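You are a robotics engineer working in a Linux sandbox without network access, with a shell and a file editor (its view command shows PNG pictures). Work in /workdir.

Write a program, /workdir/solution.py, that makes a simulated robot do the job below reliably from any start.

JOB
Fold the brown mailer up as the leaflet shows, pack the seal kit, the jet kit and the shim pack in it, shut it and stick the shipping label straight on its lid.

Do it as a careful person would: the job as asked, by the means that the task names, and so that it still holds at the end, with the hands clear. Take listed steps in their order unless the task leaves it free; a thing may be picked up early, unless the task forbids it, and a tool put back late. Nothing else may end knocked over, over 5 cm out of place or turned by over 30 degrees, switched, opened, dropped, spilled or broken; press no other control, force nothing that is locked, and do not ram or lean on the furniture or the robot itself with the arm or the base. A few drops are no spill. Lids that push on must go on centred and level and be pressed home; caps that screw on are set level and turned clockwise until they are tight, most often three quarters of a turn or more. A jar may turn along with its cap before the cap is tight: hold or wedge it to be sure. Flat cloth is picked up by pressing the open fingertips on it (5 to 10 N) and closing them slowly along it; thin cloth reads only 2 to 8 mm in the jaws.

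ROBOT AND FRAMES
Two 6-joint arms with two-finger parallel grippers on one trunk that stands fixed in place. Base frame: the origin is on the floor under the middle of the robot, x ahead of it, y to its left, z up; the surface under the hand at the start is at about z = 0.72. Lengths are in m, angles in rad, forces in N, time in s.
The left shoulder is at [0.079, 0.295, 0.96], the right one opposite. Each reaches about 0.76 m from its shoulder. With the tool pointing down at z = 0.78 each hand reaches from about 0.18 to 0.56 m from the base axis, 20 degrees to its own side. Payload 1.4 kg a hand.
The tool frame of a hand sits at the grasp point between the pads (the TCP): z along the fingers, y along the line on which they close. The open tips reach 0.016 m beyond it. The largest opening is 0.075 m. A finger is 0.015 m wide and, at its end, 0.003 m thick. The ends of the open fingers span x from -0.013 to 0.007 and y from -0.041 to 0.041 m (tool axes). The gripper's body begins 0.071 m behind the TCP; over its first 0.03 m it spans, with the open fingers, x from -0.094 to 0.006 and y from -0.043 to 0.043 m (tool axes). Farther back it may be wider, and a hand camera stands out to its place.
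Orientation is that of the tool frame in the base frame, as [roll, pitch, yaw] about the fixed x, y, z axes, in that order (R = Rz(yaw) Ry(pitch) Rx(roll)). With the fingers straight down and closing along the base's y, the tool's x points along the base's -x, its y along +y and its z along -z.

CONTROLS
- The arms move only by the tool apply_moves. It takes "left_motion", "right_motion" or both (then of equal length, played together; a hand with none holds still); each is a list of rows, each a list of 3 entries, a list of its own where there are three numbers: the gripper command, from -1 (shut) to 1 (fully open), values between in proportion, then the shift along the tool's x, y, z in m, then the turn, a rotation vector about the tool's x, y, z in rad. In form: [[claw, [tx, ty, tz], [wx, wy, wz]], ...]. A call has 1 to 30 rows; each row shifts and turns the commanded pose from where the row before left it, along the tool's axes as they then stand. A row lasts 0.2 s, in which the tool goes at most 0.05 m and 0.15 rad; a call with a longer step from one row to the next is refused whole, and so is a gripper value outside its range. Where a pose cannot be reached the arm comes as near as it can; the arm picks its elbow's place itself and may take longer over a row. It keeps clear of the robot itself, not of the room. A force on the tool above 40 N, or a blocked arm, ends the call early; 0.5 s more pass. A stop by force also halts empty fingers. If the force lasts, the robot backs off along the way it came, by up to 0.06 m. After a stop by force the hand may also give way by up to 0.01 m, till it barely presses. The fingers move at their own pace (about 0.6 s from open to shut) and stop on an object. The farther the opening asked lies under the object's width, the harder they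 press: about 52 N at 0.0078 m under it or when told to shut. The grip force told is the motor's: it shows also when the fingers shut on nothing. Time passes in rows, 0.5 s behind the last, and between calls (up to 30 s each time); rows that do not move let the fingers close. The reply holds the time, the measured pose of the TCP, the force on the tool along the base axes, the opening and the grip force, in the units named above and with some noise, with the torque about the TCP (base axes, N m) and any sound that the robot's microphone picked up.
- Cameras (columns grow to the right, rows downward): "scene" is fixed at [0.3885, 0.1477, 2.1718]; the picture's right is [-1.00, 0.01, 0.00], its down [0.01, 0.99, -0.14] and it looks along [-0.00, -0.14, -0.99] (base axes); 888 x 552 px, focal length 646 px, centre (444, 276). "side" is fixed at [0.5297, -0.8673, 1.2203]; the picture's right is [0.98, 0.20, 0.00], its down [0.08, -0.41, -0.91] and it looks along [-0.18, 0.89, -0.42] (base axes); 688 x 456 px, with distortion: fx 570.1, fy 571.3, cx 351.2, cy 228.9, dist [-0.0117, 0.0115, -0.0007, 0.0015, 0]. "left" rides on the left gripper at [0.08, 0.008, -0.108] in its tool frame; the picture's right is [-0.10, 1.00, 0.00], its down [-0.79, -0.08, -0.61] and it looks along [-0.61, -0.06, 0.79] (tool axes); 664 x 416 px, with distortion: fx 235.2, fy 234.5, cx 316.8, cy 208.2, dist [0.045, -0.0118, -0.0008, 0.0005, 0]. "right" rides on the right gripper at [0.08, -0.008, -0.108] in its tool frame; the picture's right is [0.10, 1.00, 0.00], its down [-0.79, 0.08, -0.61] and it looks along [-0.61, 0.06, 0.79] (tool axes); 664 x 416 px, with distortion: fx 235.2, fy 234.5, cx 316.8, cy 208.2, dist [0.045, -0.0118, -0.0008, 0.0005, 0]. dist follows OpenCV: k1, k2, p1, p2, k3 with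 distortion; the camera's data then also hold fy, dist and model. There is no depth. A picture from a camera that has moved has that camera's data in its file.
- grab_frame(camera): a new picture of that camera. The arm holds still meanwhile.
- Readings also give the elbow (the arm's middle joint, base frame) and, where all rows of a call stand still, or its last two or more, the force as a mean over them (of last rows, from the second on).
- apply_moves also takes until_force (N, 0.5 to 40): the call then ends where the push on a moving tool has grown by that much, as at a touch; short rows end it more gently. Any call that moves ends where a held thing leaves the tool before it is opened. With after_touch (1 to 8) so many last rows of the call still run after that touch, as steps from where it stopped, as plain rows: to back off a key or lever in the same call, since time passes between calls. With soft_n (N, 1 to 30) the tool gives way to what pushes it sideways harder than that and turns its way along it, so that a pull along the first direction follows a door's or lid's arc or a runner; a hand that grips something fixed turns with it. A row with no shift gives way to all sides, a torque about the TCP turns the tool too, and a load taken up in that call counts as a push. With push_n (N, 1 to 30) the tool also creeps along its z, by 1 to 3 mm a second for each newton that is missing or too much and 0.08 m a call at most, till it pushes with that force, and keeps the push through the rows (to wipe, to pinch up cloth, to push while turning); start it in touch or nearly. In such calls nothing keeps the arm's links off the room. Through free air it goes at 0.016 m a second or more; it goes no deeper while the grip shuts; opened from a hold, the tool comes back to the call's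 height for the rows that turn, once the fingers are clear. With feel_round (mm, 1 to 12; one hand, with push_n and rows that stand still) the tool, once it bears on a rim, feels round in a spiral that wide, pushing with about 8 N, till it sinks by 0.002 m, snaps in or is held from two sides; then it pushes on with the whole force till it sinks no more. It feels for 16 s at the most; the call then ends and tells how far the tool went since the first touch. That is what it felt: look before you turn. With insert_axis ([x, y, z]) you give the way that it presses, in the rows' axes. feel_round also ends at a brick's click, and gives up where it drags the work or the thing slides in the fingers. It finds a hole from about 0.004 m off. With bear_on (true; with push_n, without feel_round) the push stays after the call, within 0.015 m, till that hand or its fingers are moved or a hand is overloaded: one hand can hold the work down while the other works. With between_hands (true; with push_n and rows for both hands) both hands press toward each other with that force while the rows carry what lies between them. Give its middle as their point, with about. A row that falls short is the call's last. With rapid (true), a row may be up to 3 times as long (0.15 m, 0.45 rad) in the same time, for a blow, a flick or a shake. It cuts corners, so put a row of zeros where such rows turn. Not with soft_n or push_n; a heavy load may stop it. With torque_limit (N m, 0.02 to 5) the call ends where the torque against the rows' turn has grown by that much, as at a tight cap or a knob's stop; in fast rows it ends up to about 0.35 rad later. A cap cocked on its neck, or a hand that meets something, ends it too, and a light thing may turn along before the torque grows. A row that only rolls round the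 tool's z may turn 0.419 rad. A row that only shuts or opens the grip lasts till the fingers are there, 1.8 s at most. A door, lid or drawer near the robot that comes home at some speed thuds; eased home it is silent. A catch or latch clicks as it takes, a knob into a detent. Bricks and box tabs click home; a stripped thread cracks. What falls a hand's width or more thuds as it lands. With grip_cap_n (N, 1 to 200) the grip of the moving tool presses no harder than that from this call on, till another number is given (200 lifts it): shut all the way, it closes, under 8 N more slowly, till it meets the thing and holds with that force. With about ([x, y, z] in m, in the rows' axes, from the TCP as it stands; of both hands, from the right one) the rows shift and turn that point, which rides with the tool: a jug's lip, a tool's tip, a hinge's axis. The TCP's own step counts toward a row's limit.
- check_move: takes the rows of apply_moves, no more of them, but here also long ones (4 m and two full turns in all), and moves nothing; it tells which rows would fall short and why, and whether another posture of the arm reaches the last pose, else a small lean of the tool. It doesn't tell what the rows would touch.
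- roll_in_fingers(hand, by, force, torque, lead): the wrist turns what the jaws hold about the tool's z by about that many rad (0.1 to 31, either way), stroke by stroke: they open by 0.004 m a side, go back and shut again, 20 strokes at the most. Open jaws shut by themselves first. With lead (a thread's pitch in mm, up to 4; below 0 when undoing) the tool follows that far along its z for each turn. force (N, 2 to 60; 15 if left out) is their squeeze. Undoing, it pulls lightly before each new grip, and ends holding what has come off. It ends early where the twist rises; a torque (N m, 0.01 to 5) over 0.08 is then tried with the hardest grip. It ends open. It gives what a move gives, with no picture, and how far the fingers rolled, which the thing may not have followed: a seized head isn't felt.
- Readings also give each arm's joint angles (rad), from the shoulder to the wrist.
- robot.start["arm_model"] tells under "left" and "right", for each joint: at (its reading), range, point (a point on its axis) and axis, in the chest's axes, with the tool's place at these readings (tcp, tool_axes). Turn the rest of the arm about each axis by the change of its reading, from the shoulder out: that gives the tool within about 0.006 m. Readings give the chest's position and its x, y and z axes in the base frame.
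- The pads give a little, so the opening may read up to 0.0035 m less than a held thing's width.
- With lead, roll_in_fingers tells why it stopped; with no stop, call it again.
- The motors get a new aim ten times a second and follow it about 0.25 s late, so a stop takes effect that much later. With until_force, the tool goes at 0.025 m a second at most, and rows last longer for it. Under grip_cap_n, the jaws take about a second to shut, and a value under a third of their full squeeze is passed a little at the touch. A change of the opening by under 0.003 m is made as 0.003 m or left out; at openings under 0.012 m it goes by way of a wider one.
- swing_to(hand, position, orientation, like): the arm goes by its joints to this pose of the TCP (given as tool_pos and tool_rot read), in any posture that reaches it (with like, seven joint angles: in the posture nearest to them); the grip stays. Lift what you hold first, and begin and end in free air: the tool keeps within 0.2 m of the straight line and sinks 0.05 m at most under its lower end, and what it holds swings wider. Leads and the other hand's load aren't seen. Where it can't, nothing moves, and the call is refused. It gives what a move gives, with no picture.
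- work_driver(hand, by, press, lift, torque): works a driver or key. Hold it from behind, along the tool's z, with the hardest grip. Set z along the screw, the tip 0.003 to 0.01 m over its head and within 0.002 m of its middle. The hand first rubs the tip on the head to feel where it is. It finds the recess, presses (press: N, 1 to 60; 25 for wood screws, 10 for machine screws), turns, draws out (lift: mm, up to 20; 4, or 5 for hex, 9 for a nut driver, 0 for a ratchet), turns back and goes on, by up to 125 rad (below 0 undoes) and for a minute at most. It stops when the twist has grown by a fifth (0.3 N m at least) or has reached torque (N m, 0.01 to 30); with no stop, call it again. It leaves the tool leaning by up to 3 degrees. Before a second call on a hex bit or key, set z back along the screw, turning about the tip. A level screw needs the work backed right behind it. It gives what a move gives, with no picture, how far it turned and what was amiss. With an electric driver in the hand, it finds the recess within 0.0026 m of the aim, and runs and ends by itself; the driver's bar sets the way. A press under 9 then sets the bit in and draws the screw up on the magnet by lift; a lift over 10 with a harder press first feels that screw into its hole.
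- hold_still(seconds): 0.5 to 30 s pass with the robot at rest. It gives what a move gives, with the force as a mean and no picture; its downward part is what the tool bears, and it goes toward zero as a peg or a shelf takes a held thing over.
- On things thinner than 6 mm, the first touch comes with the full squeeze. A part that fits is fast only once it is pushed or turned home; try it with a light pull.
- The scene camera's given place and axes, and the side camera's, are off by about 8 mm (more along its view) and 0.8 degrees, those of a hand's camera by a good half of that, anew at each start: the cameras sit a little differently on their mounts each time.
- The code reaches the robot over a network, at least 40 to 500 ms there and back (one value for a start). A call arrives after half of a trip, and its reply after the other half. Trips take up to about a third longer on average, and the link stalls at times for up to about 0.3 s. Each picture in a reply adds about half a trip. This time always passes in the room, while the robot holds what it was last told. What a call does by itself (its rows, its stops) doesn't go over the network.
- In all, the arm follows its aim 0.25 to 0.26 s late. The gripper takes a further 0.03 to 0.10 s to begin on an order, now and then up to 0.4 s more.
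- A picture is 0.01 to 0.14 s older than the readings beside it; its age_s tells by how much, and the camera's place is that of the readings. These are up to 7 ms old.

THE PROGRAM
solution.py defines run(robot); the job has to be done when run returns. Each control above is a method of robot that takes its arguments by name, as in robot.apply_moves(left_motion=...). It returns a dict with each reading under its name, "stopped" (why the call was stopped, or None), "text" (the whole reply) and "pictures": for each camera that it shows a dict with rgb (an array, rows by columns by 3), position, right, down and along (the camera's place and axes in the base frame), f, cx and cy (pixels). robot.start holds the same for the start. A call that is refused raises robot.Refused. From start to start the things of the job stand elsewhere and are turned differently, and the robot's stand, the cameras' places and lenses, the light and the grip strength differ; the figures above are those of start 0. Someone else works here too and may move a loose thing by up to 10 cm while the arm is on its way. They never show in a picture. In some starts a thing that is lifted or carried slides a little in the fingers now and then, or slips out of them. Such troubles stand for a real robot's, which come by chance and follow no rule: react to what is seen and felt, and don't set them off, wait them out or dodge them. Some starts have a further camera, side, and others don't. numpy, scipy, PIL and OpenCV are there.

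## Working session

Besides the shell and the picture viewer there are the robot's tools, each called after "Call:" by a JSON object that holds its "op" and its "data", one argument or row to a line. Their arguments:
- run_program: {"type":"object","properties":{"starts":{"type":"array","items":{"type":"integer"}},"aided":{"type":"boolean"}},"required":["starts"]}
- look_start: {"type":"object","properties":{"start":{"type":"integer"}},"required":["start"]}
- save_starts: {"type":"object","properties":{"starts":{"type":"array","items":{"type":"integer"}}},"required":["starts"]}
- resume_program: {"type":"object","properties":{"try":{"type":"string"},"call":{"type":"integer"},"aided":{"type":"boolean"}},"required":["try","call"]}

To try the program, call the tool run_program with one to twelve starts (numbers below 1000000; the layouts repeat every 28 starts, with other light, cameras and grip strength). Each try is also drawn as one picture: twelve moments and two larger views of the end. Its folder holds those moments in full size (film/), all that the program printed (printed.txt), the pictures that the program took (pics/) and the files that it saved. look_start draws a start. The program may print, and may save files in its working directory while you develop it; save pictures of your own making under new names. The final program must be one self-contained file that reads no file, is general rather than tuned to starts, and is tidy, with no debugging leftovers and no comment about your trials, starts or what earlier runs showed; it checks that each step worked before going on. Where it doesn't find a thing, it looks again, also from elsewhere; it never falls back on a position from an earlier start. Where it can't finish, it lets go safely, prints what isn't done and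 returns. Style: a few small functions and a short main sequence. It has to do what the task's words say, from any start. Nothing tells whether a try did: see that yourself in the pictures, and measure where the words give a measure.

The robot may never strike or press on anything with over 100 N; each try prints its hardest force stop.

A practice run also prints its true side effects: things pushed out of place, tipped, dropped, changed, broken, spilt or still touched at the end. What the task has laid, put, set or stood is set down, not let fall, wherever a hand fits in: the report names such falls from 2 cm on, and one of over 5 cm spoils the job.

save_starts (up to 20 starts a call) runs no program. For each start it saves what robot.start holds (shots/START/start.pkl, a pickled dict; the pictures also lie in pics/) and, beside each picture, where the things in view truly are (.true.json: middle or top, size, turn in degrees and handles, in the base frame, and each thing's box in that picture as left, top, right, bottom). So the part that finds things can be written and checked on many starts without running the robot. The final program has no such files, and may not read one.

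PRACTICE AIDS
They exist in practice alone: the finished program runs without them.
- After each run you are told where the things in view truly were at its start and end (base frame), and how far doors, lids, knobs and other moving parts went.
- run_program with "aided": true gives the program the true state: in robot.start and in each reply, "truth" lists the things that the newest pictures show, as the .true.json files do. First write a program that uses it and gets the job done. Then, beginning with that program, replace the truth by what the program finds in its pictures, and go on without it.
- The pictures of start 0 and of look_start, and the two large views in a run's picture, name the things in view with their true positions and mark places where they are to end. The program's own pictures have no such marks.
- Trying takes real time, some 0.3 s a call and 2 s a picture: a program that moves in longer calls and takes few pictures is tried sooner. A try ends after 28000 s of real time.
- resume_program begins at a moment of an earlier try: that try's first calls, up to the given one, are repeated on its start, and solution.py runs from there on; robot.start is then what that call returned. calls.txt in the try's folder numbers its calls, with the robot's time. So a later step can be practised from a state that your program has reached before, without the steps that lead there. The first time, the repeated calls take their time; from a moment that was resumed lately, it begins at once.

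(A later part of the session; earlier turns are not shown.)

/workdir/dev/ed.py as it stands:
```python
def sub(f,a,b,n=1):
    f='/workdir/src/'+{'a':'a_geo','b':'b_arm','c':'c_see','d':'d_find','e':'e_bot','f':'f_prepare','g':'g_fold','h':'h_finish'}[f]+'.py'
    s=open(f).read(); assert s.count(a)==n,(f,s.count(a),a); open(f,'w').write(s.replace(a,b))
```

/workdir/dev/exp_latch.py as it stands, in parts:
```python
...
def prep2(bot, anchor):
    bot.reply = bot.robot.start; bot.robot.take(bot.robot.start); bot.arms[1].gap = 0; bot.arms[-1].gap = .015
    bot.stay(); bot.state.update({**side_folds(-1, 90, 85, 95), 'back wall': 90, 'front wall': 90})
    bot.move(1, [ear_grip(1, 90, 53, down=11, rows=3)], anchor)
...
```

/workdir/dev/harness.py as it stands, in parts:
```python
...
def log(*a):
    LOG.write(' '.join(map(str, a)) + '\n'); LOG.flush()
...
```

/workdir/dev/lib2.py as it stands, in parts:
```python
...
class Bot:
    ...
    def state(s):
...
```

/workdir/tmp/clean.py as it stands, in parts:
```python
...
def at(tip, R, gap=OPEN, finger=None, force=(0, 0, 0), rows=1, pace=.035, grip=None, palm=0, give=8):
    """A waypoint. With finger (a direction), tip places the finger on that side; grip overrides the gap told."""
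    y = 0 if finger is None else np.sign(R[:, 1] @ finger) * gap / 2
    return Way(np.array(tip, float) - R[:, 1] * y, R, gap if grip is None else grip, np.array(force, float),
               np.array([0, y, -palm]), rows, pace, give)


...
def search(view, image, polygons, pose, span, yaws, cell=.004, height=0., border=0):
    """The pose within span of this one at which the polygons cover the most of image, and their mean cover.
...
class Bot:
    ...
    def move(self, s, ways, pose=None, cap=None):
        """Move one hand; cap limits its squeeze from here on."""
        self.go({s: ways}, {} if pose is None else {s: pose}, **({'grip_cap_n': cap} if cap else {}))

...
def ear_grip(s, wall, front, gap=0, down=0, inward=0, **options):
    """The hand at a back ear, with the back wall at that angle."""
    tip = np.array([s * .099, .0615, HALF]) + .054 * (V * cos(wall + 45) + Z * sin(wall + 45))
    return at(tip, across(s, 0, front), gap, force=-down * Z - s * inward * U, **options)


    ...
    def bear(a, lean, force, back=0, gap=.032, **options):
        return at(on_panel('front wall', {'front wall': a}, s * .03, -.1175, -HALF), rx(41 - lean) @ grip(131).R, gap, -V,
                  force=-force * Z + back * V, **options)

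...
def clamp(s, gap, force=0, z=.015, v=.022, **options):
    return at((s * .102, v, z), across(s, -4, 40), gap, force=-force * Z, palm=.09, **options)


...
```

```bash
cd /workdir; cat >> dev/exp_latch.py <<'EOF'
def latch_exp7(bot):
    A = (.398, -.039, -93.7); prep2(bot, A); s = -1
    bot.move(1, [ear_grip(1, 88, 51, down=3, rows=3)], A)
    for v in .022, -.004, -.007:
        if bot.clicks: break
        with suppress(Upset):
            bot.move(s, [clamp(s, .016, 0, .02, rows=3), clamp(s, .016, 0, .02, v, rows=4), clamp(s, .016, 0, .02, v, rows=3)], A, cap=30)
            bot.move(s, [clamp(s, .016, 0, .02, rows=4), clamp(s, .015, 0, rows=3), clamp(s, .015, 18, rows=3), clamp(s, .015, 18, rows=3)], A)
            bot.move(s, [clamp(s, .0166, rows=3), clamp(s, .0126, rows=5)], A)
            bot.move(s, [clamp(s, .0126, 26, rows=4), clamp(s, .0126, 26, rows=3)], A)
EOF
dev/build "exec(open('/workdir/dev/exp_latch.py').read()); OPT.update(resume=True, ck='100_start23/ck_c_581.2.pkl', then=latch_exp7, first=10, last=9, snap=('latch',), cams=['scene','left','right'], stay=True, tab=-1)"
```

```text
(no output)
```

Call:
{"op": "resume_program", "data": {
  "try": "runs/100_start23",
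  "call": 282,
  "aided": true
}}

```text
start 23: the program ran to its end; ended at 639 s after 16 calls; force stops 0; side effects: post board was pushed out of place; post box right back ear is still touched; post box left side is still touched; post box left inner is still touched; post box left roll is still touched; picture: runs/104_start23/film.png
truly, at the start (base frame, m): brown mailer middle [0.308, -0.122, 0.721], turned -122.0 degrees; seal kit middle [0.404, 0.297, 0.74], turned -140.0 degrees; brown mailer inside top [0.312, -0.124, 0.723], turned -122.0 degrees; jet kit middle [0.508, 0.175, 0.74], turned -140.0 degrees; shim pack middle [0.456, 0.236, 0.74], turned -140.0 degrees; shipping label middle [0.407, -0.502, 0.795], turned -70.0 degrees; brown mailer front wall middle [0.226, -0.071, 0.721], turned to 0.0 degrees (shut 90.0, open 0.0); brown mailer back wall middle [0.391, -0.173, 0.721], turned to -0.0 degrees (shut 90.0, open 0.0); brown mailer right outer wall middle [0.235, -0.241, 0.721], turned to 0.0 degrees (shut 90.0, open 0.0); brown mailer right front ear middle [0.16, -0.181, 0.721], turned to -0.0 degrees (shut 90.0, open 0.0); brown mailer right back ear middle [0.322, -0.281, 0.721], turned to 0.0 degrees (shut 90.0, open 0.0); brown mailer left outer wall middle [0.381, -0.004, 0.721], turned to 0.0 degrees (shut 90.0, open 0.0); brown mailer right wall top middle [0.215, -0.274, 0.721], turned to 0.0 degrees (shut 90.0, open 0.0); brown mailer left front ear middle [0.294, 0.037, 0.721], turned to -0.0 degrees (shut 90.0, open 0.0); brown mailer left back ear middle [0.457, -0.064, 0.721], turned to 0.0 degrees (shut 90.0, open 0.0); brown mailer left wall top middle [0.402, 0.029, 0.721], turned to 0.0 degrees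 (shut 90.0, open 0.0)
truly, at the end (base frame, m): brown mailer middle [0.407, -0.043, 0.721], turned -96.0 degrees; seal kit middle [0.38, 0.361, 0.74], turned -97.0 degrees; brown mailer inside top [0.411, -0.043, 0.723], turned -96.0 degrees; jet kit middle [0.539, 0.343, 0.74], turned -96.0 degrees; shim pack middle [0.46, 0.352, 0.74], turned -96.0 degrees; shipping label middle [0.407, -0.502, 0.795], turned -70.0 degrees; brown mailer left outer wall middle [0.419, 0.06, 0.757], turned to 90.3 degrees (shut 90.0, open 0.0); brown mailer left inner wall middle [0.418, 0.053, 0.76], turned to 108.1 degrees (shut 90.0, open 0.0); brown mailer right back ear middle [0.43, -0.146, 0.756], turned to 88.8 degrees (shut 90.0, open 0.0); brown mailer left front ear middle [0.385, 0.06, 0.755], turned to 90.0 degrees (shut 90.0, open 0.0); brown mailer left wall top middle [0.418, 0.056, 0.794], turned to 71.9 degrees (shut 90.0, open 0.0); brown mailer right front ear middle [0.363, -0.139, 0.755], turned to 87.8 degrees (shut 90.0, open 0.0); brown mailer right outer wall middle [0.392, -0.181, 0.722], turned to 0.1 degrees (shut 90.0, open 0.0); brown mailer right wall top middle [0.387, -0.219, 0.722], turned to 0.4 degrees (shut 90.0, open 0.0); brown mailer right lid wing middle [0.466, -0.169, 0.852], turned to 0.1 degrees (shut 90.0, open 0.0); brown mailer back wall middle [0.469, -0.049, 0.757], turned to 89.7 degrees (shut 90.0, open 0.0)
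truly, parts that move: brown mailer front wall turns from 90 (shut) to 0 (open) degrees: 0 at the start, 0 to 0 on the way, 0 at the end; brown mailer back wall turns from 90 (shut) to 0 (open) degrees: -0 at the start, -0 to 91.2 on the way, 89.7 at the end; brown mailer right outer wall turns from 90 (shut) to 0 (open) degrees: 0 at the start, 0 to 0.3 on the way, 0.1 at the end; brown mailer right front ear turns from 90 (shut) to 0 (open) degrees: -0 at the start, -0 to 87.8 on the way, 87.8 at the end; brown mailer right back ear turns from 90 (shut) to 0 (open) degrees: 0 at the start, 0 to 93 on the way, 88.8 at the end; brown mailer left outer wall turns from 90 (shut) to 0 (open) degrees: 0 at the start, 0 to 90.3 on the way, 90.3 at the end; brown mailer right wall top turns from 90 (shut) to 0 (open) degrees: 0 at the start, 0 to 0.4 on the way, 0.4 at the end; brown mailer left front ear turns from 90 (shut) to 0 (open) degrees: -0 at the start, -0 to 90 on the way, 90 at the end
done 285 639
```

```bash
cd /workdir; cut -c1-200 runs/104_start23/log.txt | head -40
```

```text
272 607s - R 100,22,41 e-0,1,2 F2,-1,13 w2 TAB 91.48,2.97 o90.1 t62.6 B91.2 F88.8 gap 15.0>15.5 g1 M4,7,1/-3 F=89 B=91 rfe=88 rbe=89 low=90 lfe=90 lbe=90 lwt=63 riw=26 liw=113
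273 609s - R 98,26,44 e-2,4,3 F0,-0,5 w2 TAB 91.28,3.06 o90.2 t61.7 B89.9 F88.8 gap 15.0>15.5 g1 M4,7,1/-3
274 611s - L -97,23,23 e4,4,3 F-0,2,1 w16 TAB 91.75,3.20 o90.2 t60.0 B89.8 F88.8 gap 16.0>15.5 g1 M4,7,1/-3 B=90 lwt=60 liw=115
275 614s - L -98,20,20 e3,2,5 F-0,0,19 w16 TAB 92.53,2.98 o90.0 t61.9 B89.8 F88.8? gap 15.0>15.5 g1 M4,7,1/-3 lwt=62
276 617s - L -99,22,23 e2,4,8 F-1,-0,2 w12 TAB 97.30,2.72 o90.3 t62.4 B89.8 F88.8? gap 12.6>11.8 g2 M5,7,1/-3 liw=117
277 619s - L -103,17,16 e-2,-2,1 F2,1,27 w12 TAB 97.23,2.58 o90.3 t63.8 B89.8 F88.8? gap 12.6>11.8 g2 M5,7,1/-3 lwt=64 liw=116
278 622s - L -94,-0,24 e6,7,4 F0,2,0 w16 TAB 91.07,3.62 o90.1 t56.8 B89.7 F88.8? gap 16.0>15.8 g0 M7,-2,1/2 rbe=93 lwt=57 liw=118
279 625s - L -100,15,18 e1,-3,3 F-1,-3,19 w15 TAB 92.73,2.60 o89.9 t65.5 B89.7 F88.8? gap 15.0>15.0 g2 M4,5,1/-2 rbe=89 lwt=66 liw=111
280 627s - L -101,18,22 e0,-0,7 F-2,-2,5 w12 TAB 97.18,2.48 o90.3 t64.7 B89.7 F88.8? gap 12.6>11.5 g3 M5,5,1/-2 liw=115
281 629s - L -103,12,15 e-3,-7,-0 F-1,-2,26 w12 TAB 97.11,2.33 o90.2 t66.2 B89.7 F88.8? gap 12.6>11.5 g3 M5,5,1/-2 liw=114
282 632s - L -94,-2,24 e6,9,4 F0,2,0 w16 TAB 91.20,3.42 o90.0 t58.8 B89.6 F88.8? gap 16.0>15.8 g1 M7,-2,1/2 rbe=93 lwt=59 liw=116
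283 635s - L -100,15,18 e1,-3,3 F-1,-2,20 w15 TAB 93.72,2.47 o90.2 t65.7 B89.7 F88.8? gap 15.0>15.0 g1 M4,6,1/-2 rbe=89 lwt=66 liw=111
284 637s - L -101,18,22 e-0,0,7 F-1,-2,4 w12 TAB 97.22,2.28 o90.3 t66.6 B89.7 F88.8? gap 12.6>12.3 g2 M5,6,1/-2 liw=113
285 639s - L -103,12,14 e-3,-6,-1 F-0,-2,25 w12 TAB 97.26,1.71 o90.3 t71.8 B89.7 F88.8? gap 12.6>12.3 g1 M5,6,1/-2 lwt=72 liw=108
==== END call 285 sim 639 real 165
TRUTH F=89 B=90 row=0 rfe=88 rbe=89 low=90 rwt=0 lfe=90 lbe=90 lwt=72 rw=0 LID=-1 riw=26 liw=108 TK=-0 lw=0
```

```bash
cd /workdir; python - <<'EOF'
import glob,re
for f in sorted(glob.glob('runs/0[789]*/log.txt')):
    seq=[];t0=None
    for l in open(f):
        if 'overfold' in l and '!!' not in l and 'LOOK' not in l:
            m=re.search(r' F=(\d+)',l); t=re.match(r'\d+ (\d+)s',l); fz=re.search(r' F-?\d+,-?\d+,(-?\d+) w',l)
            if t and m and (int(m[1])>138 or seq): seq.append(f"{m[1]}@{t[1]}({fz[1] if fz else ''}N)")
    if seq: print(f[5:17],*seq[:8])
EOF
```

```text
077_start13/ 141@352(9N) 161@356(27N) 96@366(-1N)
077_start18/ 140@478(10N) 161@482(26N) 96@493(-3N)
079_start13/ 139@351(7N) 144@352(13N) 162@356(28N) 97@366(-1N)
079_start18/ 143@422(13N) 161@426(27N) 96@437(-1N)
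079_start23/ 142@368(10N) 161@372(26N) 96@381(-2N)
079_start24/ 144@379(12N) 162@382(27N) 96@392(-1N)
079_start25/ 140@363(8N) 161@367(24N) 96@377(-1N)
079_start3/l 144@374(11N) 162@377(26N) 97@387(-1N)
081_start13/ 139@342(9N) 145@344(14N) 162@347(29N) 97@357(-1N)
081_start18/ 144@395(12N) 162@398(28N) 97@409(-2N)
081_start2/l 143@357(12N) 162@361(25N) 96@371(-2N)
081_start23/ 141@396(10N) 161@400(27N) 96@409(-1N)
081_start24/ 140@328(7N) 146@330(13N) 162@333(28N) 97@343(-2N)
081_start25/ 141@348(9N) 161@352(24N) 96@362(-2N)
081_start4/l 142@411(11N) 161@415(26N) 96@425(-3N)
081_start5/l 144@342(11N) 162@345(26N) 97@355(-2N)
081_start8/l 142@396(10N) 161@400(28N) 96@410(-2N)
083_start0/l 142@374(10N) 161@378(24N) 96@388(-3N)
083_start10/ 140@351(8N) 161@354(25N) 96@364(-2N)
083_start13/ 144@352(13N) 162@356(28N) 97@366(-1N)
083_start18/ 141@455(11N) 161@458(27N) 96@469(-1N)
083_start19/ 142@382(10N) 161@386(25N) 96@396(-2N)
083_start2/l 140@352(10N) 161@356(25N) 96@365(-1N)
083_start23/ 141@394(9N) 161@397(26N) 96@407(-1N)
083_start24/ 139@354(7N) 144@356(12N) 162@359(28N) 97@369(-2N)
083_start25/ 141@344(10N) 161@347(25N) 96@357(-1N)
083_start4/l 139@362(7N) 145@364(11N) 162@367(28N) 97@377(-3N)
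083_start5/l 141@385(11N) 161@389(26N) 96@399(-2N)
083_start7/l 140@426(8N) 161@429(24N) 96@440(-1N)
093_start1/l 142@317(10N) 161@321(25N) 96@331(-1N)
093_start11/ 144@323(12N) 162@326(26N) 96@336(-1N)
093_start14/ 141@435(10N) 161@438(26N) 96@449(-3N)
093_start15/ 144@432(11N) 162@435(28N) 97@446(-4N)
093_start16/ 139@357(6N) 144@358(12N) 162@362(26N) 96@371(-3N)
093_start17/ 141@384(10N) 161@387(25N) 96@398(-2N)
093_start20/ 143@365(12N) 162@369(27N) 96@378(-2N)
093_start3/l 139@351(6N) 145@353(12N) 162@356(28N) 97@366(-2N)
093_start6/l 142@388(9N) 161@392(24N) 96@401(-2N)
093_start8/l 144@354(13N) 162@357(29N) 97@367(-2N)
093_start9/l 142@434(10N) 161@438(26N) 96@448(-1N)
095_start21/ 142@458(10N) 161@462(27N) 97@473(-1N)
095_start22/ 143@354(11N) 162@357(28N) 96@367(-1N)
095_start23/ 142@386(11N) 161@390(27N) 96@399(-1N)
095_start28/ 141@402(10N) 161@406(24N) 96@416(-1N)
095_start30/ 141@379(9N) 161@383(25N) 96@393(-2N)
095_start32/ 139@402(6N) 145@403(13N) 162@407(29N) 97@418(-2N)
095_start33/ 141@412(10N) 161@416(25N) 96@426(-1N)
095_start35/ 141@404(11N) 161@408(26N) 96@418(-2N)
095_start38/ 143@357(11N) 162@361(27N) 96@371(-2N)
095_start41/ 143@362(11N) 161@366(27N) 96@376(-2N)
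095_start46/ 142@416(11N) 161@420(25N) 96@430(-2N)
095_start47/ 141@431(10N) 161@434(25N) 96@445(-1N)
```

```bash
cd /workdir; grep -n '==== 6\|overfold' runs/095_start21/log.txt | cut -c1-120 | head -14; grep -n '==== 6\|overfold\| ck ' runs/095_start22/log.txt | cut -c1-100 | sed -n 8,34p
```

```text
127:==== 6 fold the front wall call 139 sim 352 real 871
154:172 434s act/overfold_front_wall:1124 L -32,-98,28 e-2,-1,3 F-1,-1,1 w50 M-6,-3,2/1
155:173 436s act/overfold_front_wall:1126 L -31,-91,50 e-0,-0,1 F0,-1,2 w3 M-3,-9,6/1/T4 F=52
156:174 439s act/overfold_front_wall:1132 L -31,-66,52 e-1,-4,-5 F-3,-7,2 w3 M-4,-8,3/0/T1 F=89
157:175 441s act/overfold_front_wall:1134 L -26,-163,56 e0,-5,-1 F0,2,1 w3 M3,-104,5/1/T3 B=39
158:176 444s act/overfold_front_wall:1137 L -29,-23,42 e1,2,-2 F1,-1,5 w3 M-1,3,1/0 F=128
159:177 446s overfold_front_wall/look:717 R 221,10,168 e1,2,-2 F-0,-3,-1 w50 M-2,3,1/0
162:180 453s overfold_front_wall/press:966 R 118,37,3 e1,1,0 F-3,1,19 w75 M-8,-2,1/0
163:181 456s act/overfold_front_wall:1141 L -33,-12,30 e-3,2,-5 F-2,-8,4 w20 M-8,-1,1/0 rfe=-4 F=137 lfe=-4
164:182 458s act/overfold_front_wall:1142 L -34,-5,30 e-4,-2,-5 F3,1,10 w33 M-8,-1,1/0 rfe=-14 F=142 lfe=-14
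165:183 462s act/overfold_front_wall:1143 L -37,2,18 e-7,-2,-9 F3,-1,27 w33 M-8,-1,1/0 rfe=-78 F=161 lfe=-78
166:184 466s act/overfold_front_wall:1145 L -37,2,17 e-7,-5,-3 F1,-1,28 w33 M-8,-1,1/0
167:185 470s act/overfold_front_wall:1145 L -38,0,13 e-8,-9,1 F0,-4,31 w33 M-8,-1,1/0
168:186 473s act/overfold_front_wall:1146 L -33,-61,130 e-3,0,-1 F1,2,-1 w50 M-8,-1,2/0 rfe=-45 F=97 lfe=-45
86:   ck 96
94:   ck 105
103:   ck 115
111:   ck 124
124:   ck 137
125:==== 6 fold the front wall call 137 sim 273 real 697
134:   ck 147
144:   ck 158
152:   ck 167
153:171 334s act/overfold_front_wall:1124 R 32,-98,26 e2,-1,2 F1,-1,2 w50 M5,3,2/-1
154:172 337s act/overfold_front_wall:1126 R 28,-91,49 e-2,-0,1 F-1,0,1 w2 M2,-2,5/-1/T3 F=53 B=37
155:173 338s act/overfold_front_wall:1132 R 30,-66,52 e0,-5,-5 F3,-5,2 w2 M3,-2,2/-1 F=88
156:174 340s act/overfold_front_wall:1134 R 32,-162,56 e-1,-5,-1 F-1,2,1 w2 M4,-98,3/-1/T2
157:175 343s act/overfold_front_wall:1137 R 30,-26,43 e0,-1,-1 F1,-2,4 w2 M3,5,1/0 F=129
158:176 345s overfold_front_wall/look:717 L -219,-6,169 e1,-1,-1 F-1,2,-1 w50 M3,5,1/0
160:   ck 176
161:179 350s overfold_front_wall/press:966 L -118,33,3 e-1,-3,-0 F-1,2,21 w75 M7,3,1/0
162:180 352s act/overfold_front_wall:1141 R 34,-12,31 e4,2,-4 F-4,3,4 w21 M7,3,1/0 F=137 lfe=-4 rfe=
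163:181 354s act/overfold_front_wall:1142 R 34,-3,32 e4,1,-3 F-3,-1,11 w33 M7,3,1/0 F=143 lfe=-16 rf
164:182 357s act/overfold_front_wall:1143 R 36,3,18 e6,-0,-8 F-1,-2,28 w33 M7,3,1/0 F=162 lfe=-78 rf
165:183 361s act/overfold_front_wall:1145 R 35,3,18 e5,-3,-2 F-0,-2,29 w33 M7,3,1/0
166:184 364s act/overfold_front_wall:1145 R 37,1,14 e7,-7,1 F1,-4,31 w33 M7,3,1/0
167:185 367s act/overfold_front_wall:1146 R 32,-63,128 e2,-2,-2 F0,1,-1 w50 M7,3,1/0 F=96 lfe=-45 rf
170:   ck 186
179:   ck 195
187:   ck 204
196:   ck 213
```

```bash
cd /workdir; cat > /tmp/x.py <<'EOF'
from ed import sub
sub('g', """    bot.move(s, [bear(146, 8, 24, 5, rows=2), bear(150, 8, 32, 4, rows=2), bear(152, 8, 32, 3, rows=10)])
    for a in 160, 168:
        bot.move(s, [bear(a, 8, 30, 2, rows=15)])
    bot.move(s, [bear(165, 8, 12, 1, rows=2), bear(150, 8, 4, 1), bear(130, 8, 2, 1), bear(110, 5, 1, 1), bear(92, 0, 0),
                 bear(84, 0, 0, 0, .05), at((s * .03, -.0615, .13), bear(88, 0, 0).R, .05)])
""", """    bot.move(s, [bear(146, 8, 24, 5, rows=2), bear(150, 8, 32, 4, rows=2), bear(156, 8, 31, 3, rows=3), bear(160, 8, 30, 2, rows=2),
                 bear(160, 8, 12, 1, rows=2), bear(150, 8, 4, 1), bear(130, 8, 2, 1), bear(110, 5, 1, 1), bear(88, 0, 0)])
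    bot.move(s, [bear(84, 0, 0, 0, .05), at((s * .03, -.0615, .13), bear(86, 0, 0).R, .05)])
""")
sub('g', "bot.state['front wall'] > 87, act", "bot.state['front wall'] > 83, act")
sub('g', "bot.state.update({'front wall': 92, 'left front ear'", "bot.state.update({'front wall': 88, 'left front ear'")
sub('g', """        bot.move(1, [ear_grip(1, 90, 53, down=11, rows=3)], anchor)
""", "")
EOF
cd dev; PYTHONPATH=. python /tmp/x.py; cd ..; dev/build "OPT.update(resume=True, first=6, last=10, snap=('latch',), cams=['right'], stay=True)"; ls runs/095_start22/ck_c_3*; grep -n '^16[6-8]' runs/095_start22/calls.txt | cut -c1-100
```

```text
runs/095_start22/ck_c_312.3.pkl
runs/095_start22/ck_c_329.9.pkl
runs/095_start22/ck_c_344.8.pkl
runs/095_start22/ck_c_371.5.pkl
166:166 325.2 s apply_moves
167:167 329.9 s apply_moves
168:168 330.0 s grab_frame
```

Call:
{"op": "resume_program", "data": {
  "try": "runs/095_start22",
  "call": 167,
  "aided": true
}}

```text
start 22: the program ran to its end; ended at 586 s after 126 calls; force stops 1, the hardest at 40 N; side effects: post board was pushed out of place; picture: runs/105_start22/film.png
truly, at the start (base frame, m): brown mailer middle [0.37, -0.215, 0.721], turned -84.0 degrees; seal kit middle [0.532, 0.178, 0.74], turned -76.0 degrees; brown mailer inside top [0.374, -0.214, 0.723], turned -84.0 degrees; jet kit middle [0.687, 0.218, 0.74], turned -76.0 degrees; shim pack middle [0.61, 0.198, 0.74], turned -76.0 degrees; shipping label middle [0.511, -0.47, 0.795], turned -79.0 degrees; brown mailer front wall middle [0.274, -0.224, 0.721], turned to 0.0 degrees (shut 90.0, open 0.0); brown mailer left outer wall middle [0.356, -0.077, 0.721], turned to 0.0 degrees (shut 90.0, open 0.0); brown mailer left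 front ear middle [0.262, -0.097, 0.721], turned to -0.0 degrees (shut 90.0, open 0.0); brown mailer back wall middle [0.467, -0.205, 0.721], turned to -0.0 degrees (shut 90.0, open 0.0); brown mailer left wall top middle [0.352, -0.038, 0.721], turned to 0.0 degrees (shut 90.0, open 0.0); brown mailer left back ear middle [0.453, -0.078, 0.721], turned to 0.0 degrees (shut 90.0, open 0.0); brown mailer right outer wall middle [0.384, -0.353, 0.721], turned to 0.0 degrees (shut 90.0, open 0.0); brown mailer right front ear middle [0.287, -0.351, 0.721], turned to -0.0 degrees (shut 90.0, open 0.0); brown mailer left inner wall middle [0.349, 0.0, 0.721], turned to 0.0 degrees (shut 90.0, open 0.0); brown mailer right back ear middle [0.478, -0.332, 0.721], turned to 0.0 degrees (shut 90.0, open 0.0)
truly, at the end (base frame, m): brown mailer middle [0.402, -0.036, 0.721], turned -89.0 degrees; seal kit middle [0.379, 0.36, 0.74], turned -93.0 degrees; brown mailer inside top [0.406, -0.036, 0.723], turned -89.0 degrees; jet kit middle [0.539, 0.352, 0.74], turned -93.0 degrees; shim pack middle [0.459, 0.356, 0.74], turned -93.0 degrees; shipping label middle [0.511, -0.47, 0.795], turned -79.0 degrees; brown mailer left lid wing middle [0.464, 0.083, 0.853], turned to 0.1 degrees (shut 90.0, open 0.0); brown mailer right lid wing middle [0.467, -0.154, 0.853], turned to 0.0 degrees (shut 90.0, open 0.0); brown mailer left wall top middle [0.4, 0.064, 0.793], turned to 88.7 degrees (shut 90.0, open 0.0); brown mailer right wall top middle [0.403, -0.137, 0.792], turned to 92.2 degrees (shut 90.0, open 0.0); brown mailer left outer wall middle [0.4, 0.067, 0.757], turned to 89.6 degrees (shut 90.0, open 0.0); brown mailer right outer wall middle [0.403, -0.14, 0.757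], turned to 89.6 degrees (shut 90.0, open 0.0); brown mailer left inner wall middle [0.4, 0.06, 0.758], turned to 90.7 degrees (shut 90.0, open 0.0); brown mailer left front ear middle [0.366, 0.063, 0.756], turned to 89.5 degrees (shut 90.0, open 0.0); brown mailer right front ear middle [0.369, -0.137, 0.756], turned to 89.5 degrees (shut 90.0, open 0.0); brown mailer left back ear middle [0.434, 0.064, 0.756], turned to 89.5 degrees (shut 90.0, open 0.0)
truly, parts that move: brown mailer front wall turns from 90 (shut) to 0 (open) degrees: 0 at the start, 0 to 142.7 on the way, 87.7 at the end; brown mailer left outer wall turns from 90 (shut) to 0 (open) degrees: 0 at the start, -0.1 to 90.4 on the way, 89.6 at the end; brown mailer left front ear turns from 90 (shut) to 0 (open) degrees: -0 at the start, -37.2 to 165 on the way, 89.5 at the end; brown mailer back wall turns from 90 (shut) to 0 (open) degrees: -0 at the start, -0 to 92.2 on the way, 86.2 at the end; brown mailer left wall top turns from 90 (shut) to 0 (open) degrees: 0 at the start, -0.3 to 91.4 on the way, 88.7 at the end; brown mailer left back ear turns from 90 (shut) to 0 (open) degrees: 0 at the start, 0 to 172 on the way, 89.5 at the end; brown mailer right outer wall turns from 90 (shut) to 0 (open) degrees: 0 at the start, -0.5 to 90.4 on the way, 89.6 at the end; brown mailer right front ear turns from 90 (shut) to 0 (open) degrees: -0 at the start, -37.2 to 164.6 on the way, 89.5 at the end
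done 293 586
```

```bash
cd /workdir; grep -v '^   ck' runs/105_start22/log.txt | grep 'overfold\|LOOK\|====\|latch\|raise' | sed 's/fold_left_side\///; s/act\///' | cut -c1-170 | head -60
```

```text
==== 6 fold the front wall call 167 sim 330 real 718
168 333s overfold_front_wall:1135 R 32,-98,26 e2,-1,2 F1,-1,2 w50 M5,3,2/-1 F=28 B=38 lbe=89 liw=23 rbe=91 riw=24
169 336s overfold_front_wall:1137 R 29,-91,50 e-1,0,1 F1,-2,2 w2 M1,-2,5/-1/T4 F=52
170 337s overfold_front_wall:1143 R 31,-66,52 e1,-5,-5 F2,-4,2 w2 M2,-2,2/0/T1 F=88
171 339s overfold_front_wall:1145 R 32,-162,56 e0,-4,-1 F-2,3,1 w2 M4,-99,3/-1/T2
172 342s overfold_front_wall:1148 R 30,-26,42 e0,-2,-1 F0,-2,6 w2 M2,5,1/-1 F=129
173 344s overfold_front_wall/look:719 L -219,-5,169 e1,0,-1 F-0,2,0 w50 M2,5,1/-1
   LOOK#0 pic2 343,-36/-91.5 moved 2,4/-0.2 err -3,6/0.5 cpu 0.5
176 349s overfold_front_wall/press:977 L -117,33,3 e-0,-3,-0 F-1,0,18 w75 M6,3,1/-1
177 351s overfold_front_wall:1152 R 35,-13,31 e5,1,-4 F-0,-1,4 w20 M6,3,1/-1 F=137 lfe=-4 rfe=-4
178 353s overfold_front_wall:1153 R 35,-3,31 e5,-0,-4 F-2,0,11 w33 M6,3,1/-1 F=143 lfe=-16 rfe=-16
179 356s overfold_front_wall:1154 R 31,-49,59 e1,0,1 F-3,4,-2 w32 M6,3,1/-1 F=89 lfe=-37 rfe=-37
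180 358s overfold_front_wall:1156 R 32,-63,128 e2,-1,-2 F1,-0,-2 w50 M6,3,1/-1
   LOOK#1 pic5 344,-38/-91.2 moved 1,-2/0.3 err -2,4/0.8 F 88>88(88?) rfe -40>-37(-37) lfe -40>-36(-37) cpu 1.9
==== 7 fold the front ears call 181 sim 362 real 837
   LOOK#2 pic8 336,-29/-93.9 moved -8,10/-2.7 err -2,3/0.1 rfe -37>4(5) F 88>88(88?) cpu 2.3
   LOOK#3 pic11 336,-28/-93.9 moved 0,0/0.0 err -2,4/0.1 rfe 91>85(91) F 88>86(86?) cpu 2.3
   LOOK#4 pic14 333,-29/-92.8 moved -4,-0/1.1 err -1,3/0.2 lfe 91>96(91) F 86>86(86?) cpu 2.1
==== 8 square the blank again call 212 sim 453 real 1087
   LOOK#5 pic17 399,-40/-90.4 moved 4,0/-0.4 err -2,4/0.6 cpu 0.7
==== 9 roll the left side call 221 sim 472 real 1141
   LOOK#6 pic19 401,-40/-91.4 moved 2,-1/-1.0 err -1,5/0.6 B 83>81(82) cpu 0.4
238 503s latch_side:1249 L -101,20,19 e1,-2,4 F1,-1,16 w15 pic20 TAB 92.67,2.19 o89.7 t69.6 B84.1? F86.0? gap 15.0>15.1 g0 M2,0,4/0/T2 lwt=70 liw=107
240 506s latch_side:1254 L -100,23,22 e2,1,7 F-1,-1,3 w11 pic21 TAB 97.28,2.12 o90.3 t68.1 B84.1? F86.0? gap 12.6>11.0 g1 M3,1,4/-1/T2 lwt=68 liw=112
241 !! latch_side:1256  heard: click, click
242 509s latch_side:1256 L -101,18,15 e1,-4,-0 F1,0,22 w14 pic22 TAB 97.20,0.33 o89.6 t84.6 B84.1? F86.0? gap 12.6>13.9 g0 M3,0,4/-1/T2 lwt=85 liw=96
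244 511s latch_side:1258 L -100,19,14 e2,-3,-1 F-0,-1,23 w14 pic23 TAB 97.17,-0.47 o89.6 t91.4 B84.1? F86.0? gap 15.0>13.9 g0 M3,0,3/-1/T2 lwt=91 liw=89
246 514s latch_side:1259 L -103,-19,99 e-1,1,-1 F3,3,-1 w30 pic24 TAB 96.16,-0.34 o89.6 t90.4 B84.1? F86.0? gap 30.0>29.9 g0 M3,0,3/-1/T1
   LOOK#7 pic27 396,-37/-91.9 moved -4,3/-0.5 err -3,5/0.1 low 90>90(90) lwt 85>88(90) liw 95>97(89) B 90>85(84?) cpu 1.0
==== 10 roll the right side call 248 sim 520 real 1323
   LOOK#8 pic29 394,-33/-91.0 moved -1,-7/-1.0 err -3,3/0.0 cpu 0.3
269 557s latch_side:1249 R 97,20,19 e-5,-2,4 F1,-5,21 w15 pic30 TAB 92.41,2.18 o89.7 t69.8 B86.2? F87.7? gap 15.0>15.1 g2 M3,7,1/2 rwt=70 riw=106
271 559s latch_side:1254 R 96,23,21 e-6,1,6 F-1,-1,5 w12 pic31 TAB 94.99,2.12 o90.2 t68.4 B86.2? F87.7? gap 12.6>12.2 g0 M3,7,1/2 rbe=91 riw=110
273 561s latch_side:1256 R 99,19,17 e-3,-3,2 F1,-3,26 w12 pic32 TAB 95.20,2.04 o89.9 t69.5 B86.2? F87.7? gap 12.6>12.4 g2 M3,7,1/2
275 564s latch_side:1254 R 96,24,21 e-6,2,6 F0,-5,5 w12 pic33 TAB 95.61,2.07 o90.3 t68.6 B86.2? F87.7? gap 11.9>11.9 g1 M3,7,1/2
277 566s latch_side:1256 R 99,18,15 e-3,-4,0 F0,-3,27 w12 pic34 TAB 95.60,2.05 o90.3 t68.8 B86.2? F87.7? gap 11.9>11.9 g2 M2,7,1/2
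278 !! latch_side:1254 stopped in row 7 (right hand): the held thing left the tool; the commanded pose is now the 
282 572s latch_side:1254 R 97,25,22 e-5,3,6 F-0,-2,4 w11 pic35 TAB 96.65,2.14 o90.2 t68.0 B86.2? F87.7? gap 11.2>11.0 g1 M2,8,1/2 rwt=68 riw=112
283 !! latch_side:1256  heard: click, click
284 574s latch_side:1256 R 100,19,14 e-2,-3,-1 F-1,-2,25 w11 pic36 TAB 97.29,-0.41 o89.6 t90.9 B86.2? F87.7? gap 11.2>11.0 g0 M2,7,1/2 rwt=91 riw=90
286 577s latch_side:1258 R 98,20,16 e-4,-2,1 F0,-2,25 w15 pic37 TAB 97.18,-0.68 o89.6 t93.2 B86.2? F87.7? gap 15.0>14.8 g0 M2,7,1/2 rwt=93 riw=87
288 580s latch_side:1259 R 102,-17,99 e-0,3,-1 F-2,2,-2 w30 pic38 TAB 96.03,-0.55 o89.6 t92.2 B86.2? F87.7? gap 30.0>29.9 g0 M2,7,1/2
   LOOK#9 pic41 400,-32/-88.8 moved 6,2/2.1 err -2,4/0.2 row 90>89(90) rwt 85>83(92) riw 95>95(87?) B 90>89(86?) cpu 0.8
==== END call 293 sim 586 real 1588
```

```bash
cd /workdir; grep -n '!!\|UPSET\|raise' runs/105_start22/log.txt | cut -c1-170; grep -A22 '==== 7' runs/105_start22/log.txt | sed 's/act\///' | cut -c1-150
```

```text
21:187 !! fold_front_ear/act:1187 stopped in row 3 (left hand): the force on the tool passed its limit at 40 N (the readings 
22:189 UPSET fold_front_ear/act:1187 stopped in row 3 (left hand): the force  M5,-5,2/-3 rfe=22
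69:241 !! act/latch_side:1256  heard: click, click
99:278 !! act/latch_side:1254 stopped in row 7 (right hand): the held thing left the tool; the commanded pose is now the 
101:283 !! act/latch_side:1256  heard: click, click
==== 7 fold the front ears call 181 sim 362 real 837
185 370s press:977 L -157,-3,3 e-2,-3,0 F1,0,11 w30 M4,2,1/-1
186 375s fold_front_ear/act:1186 R 121,-83,54 e-1,2,3 F-2,-0,2 w75 M4,2,1/-1
187 !! fold_front_ear/act:1187 stopped in row 3 (left hand): the force on the tool passed its limit at 40 N (the readings 
189 UPSET fold_front_ear/act:1187 stopped in row 3 (left hand): the force  M5,-5,2/-3 rfe=22
190 381s fold_front_ear/back_off:693 R 141,-60,123 e1,-1,-2 F-1,-0,-3 w23 M5,-5,1/-3 rfe=5
191 382s fold_front_ear/back_off:695 R 141,-61,168 e1,-2,-2 F1,0,-1 w23 M5,-5,1/-3
192 385s fold_front_ear/back_off:693 L -156,-15,72 e-1,-1,-2 F-0,1,-1 w65 M-6,-6,2/-3
193 386s fold_front_ear/back_off:695 L -155,-15,167 e0,-1,-3 F-1,-0,-2 w65 M-6,-6,2/-3
194 392s fold_front_ear/look:719 R 219,4,170 e-1,-1,-0 F-1,-2,-0 w50 L -219,-5,169 e1,-1,-1 F1,-1,0 w50 M-6,-6,2/-3
   LOOK#2 pic8 336,-29/-93.9 moved -8,10/-2.7 err -2,3/0.1 rfe -37>4(5) F 88>88(88?) cpu 2.3
   ck 194
198 399s press:977 L -155,-1,3 e0,-1,0 F1,-0,12 w30 M3,2,1/-0
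200 407s fold_front_ear/act:1189 R 133,-47,54 e-2,1,1 F1,0,2 w2 M3,2,2/-0 rfe=24
201 414s fold_front_ear/act:1192 R 61,-52,55 e-3,2,3 F-2,1,0 w2 M3,2,1/-0 F=86 rfe=165
202 418s fold_front_ear/act:1193 R 99,-30,121 e2,-0,-0 F0,1,-3 w30 M3,2,1/-0 rfe=91
203 423s fold_front_ear/look:719 R 220,15,170 e1,0,-0 F0,-1,-1 w50 L -219,-16,169 e0,-1,-1 F-0,-1,-0 w50 M3,2,2/-0
   LOOK#3 pic11 336,-28/-93.9 moved 0,0/0.0 err -2,4/0.1 rfe 91>85(91) F 88>86(86?) cpu 2.3
   ck 203
207 430s press:977 R 155,-0,6 e0,-0,3 F-0,0,11 w30 M4,2,2/-0
208 435s fold_front_ear/act:1186 L -121,-87,51 e1,-0,1 F3,2,-0 w75 M4,2,2/-0
209 437s fold_front_ear/act:1187 L -139,-52,55 e-5,-3,2 F-4,-1,3 w2 M4,-2,2/1 lfe=25
210 444s fold_front_ear/act:1192 L -52,-56,54 e12,-1,2 F2,-1,-0 w2 M4,-2,2/1 lfe=165
```

```bash
cd /workdir; cat runs/09[35]_*/log.txt | grep '!!' | grep -v 'heard' | sed -E 's/^[0-9]+ !! //; s/in row [0-9]+ //; s/:[0-9]+ /: /' | cut -c1-110 | sort | uniq -c | sort -rn | head -20; cat runs/09[35]_*/log.txt | grep 'raise' | sed -E 's/:[0-9]+$//' | cut -c1-90 | sed -E 's/in row [0-9]+ //' | sort | uniq -c | sort -rn | head -20
```

```text
     20 act/latch_side: stopped (left hand): the held thing left the tool; the commanded pose is now the  
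     10 act/latch_side: stopped (right hand): the held thing left the tool; the commanded pose is now the 
      5 act/roll_side: stopped (left hand): the held thing left the tool; the commanded pose is now the  
      4 act/latch_side: stopped (left hand): the held thing left the tool; the commanded pose is now the 
      3 act/roll_side: stopped (right hand): the held thing left the tool; the commanded pose is now the 
      3 act/latch_side: stopped (right hand): the held thing left the tool; the commanded pose is now th 
      2 act/stow_kit: stopped (left hand): the held thing left the tool; the commanded pose is now the  
      1 bring_mailer/drag: stopped (right hand): the force on the tool passed its limit at 40 N (the reading 
      1 bring_mailer/drag: stopped (left hand): the arm was blocked (hand on something outside); the command 
      1 act/survey:  left hand out of reach, approached as far as the arm can: row 3 (row 3: the arm would meet the ot
      1 act/straddle: stopped (left hand): the held thing left the tool; the commanded pose is now the  
      1 act/straddle: stopped (left hand): the force on the tool passed its limit at 40 N (the readings 
      1 act/stow_kit:  left hand out of reach, approached as far as the arm can: row 4 (row 4: the arm would meet the 
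      1 act/back_off:  left hand out of reach, approached as far as the arm can: row 7 (row 7: the arm would meet the 
      1 act/back_off:  left hand out of reach, approached as far as the arm can: row 1 (row 1: the arm would meet the 
     10    raise the board is not where it was bring_board/slide_board
      2    raise a move fell short act/back_off
      1    raise the seal kit is not where it was act/fetch_kit
      1    raise the label is not in the hand stick_label/aim_label
      1    raise a move fell short act/survey
      1    raise a move fell short act/stow_kit
```

```bash
cd /workdir; dev/mockall 2>&1 | tail -3 | cut -c1-200; dev/build "OPT.update()"
```

```text
27:   9 roll_side:g261 board 8 -1 fing 16/26
8:   17 peel_label:h216 slab 33 1 19/37 9
19:   17 peel_label:h216 slab 31 1 19/37 9
```

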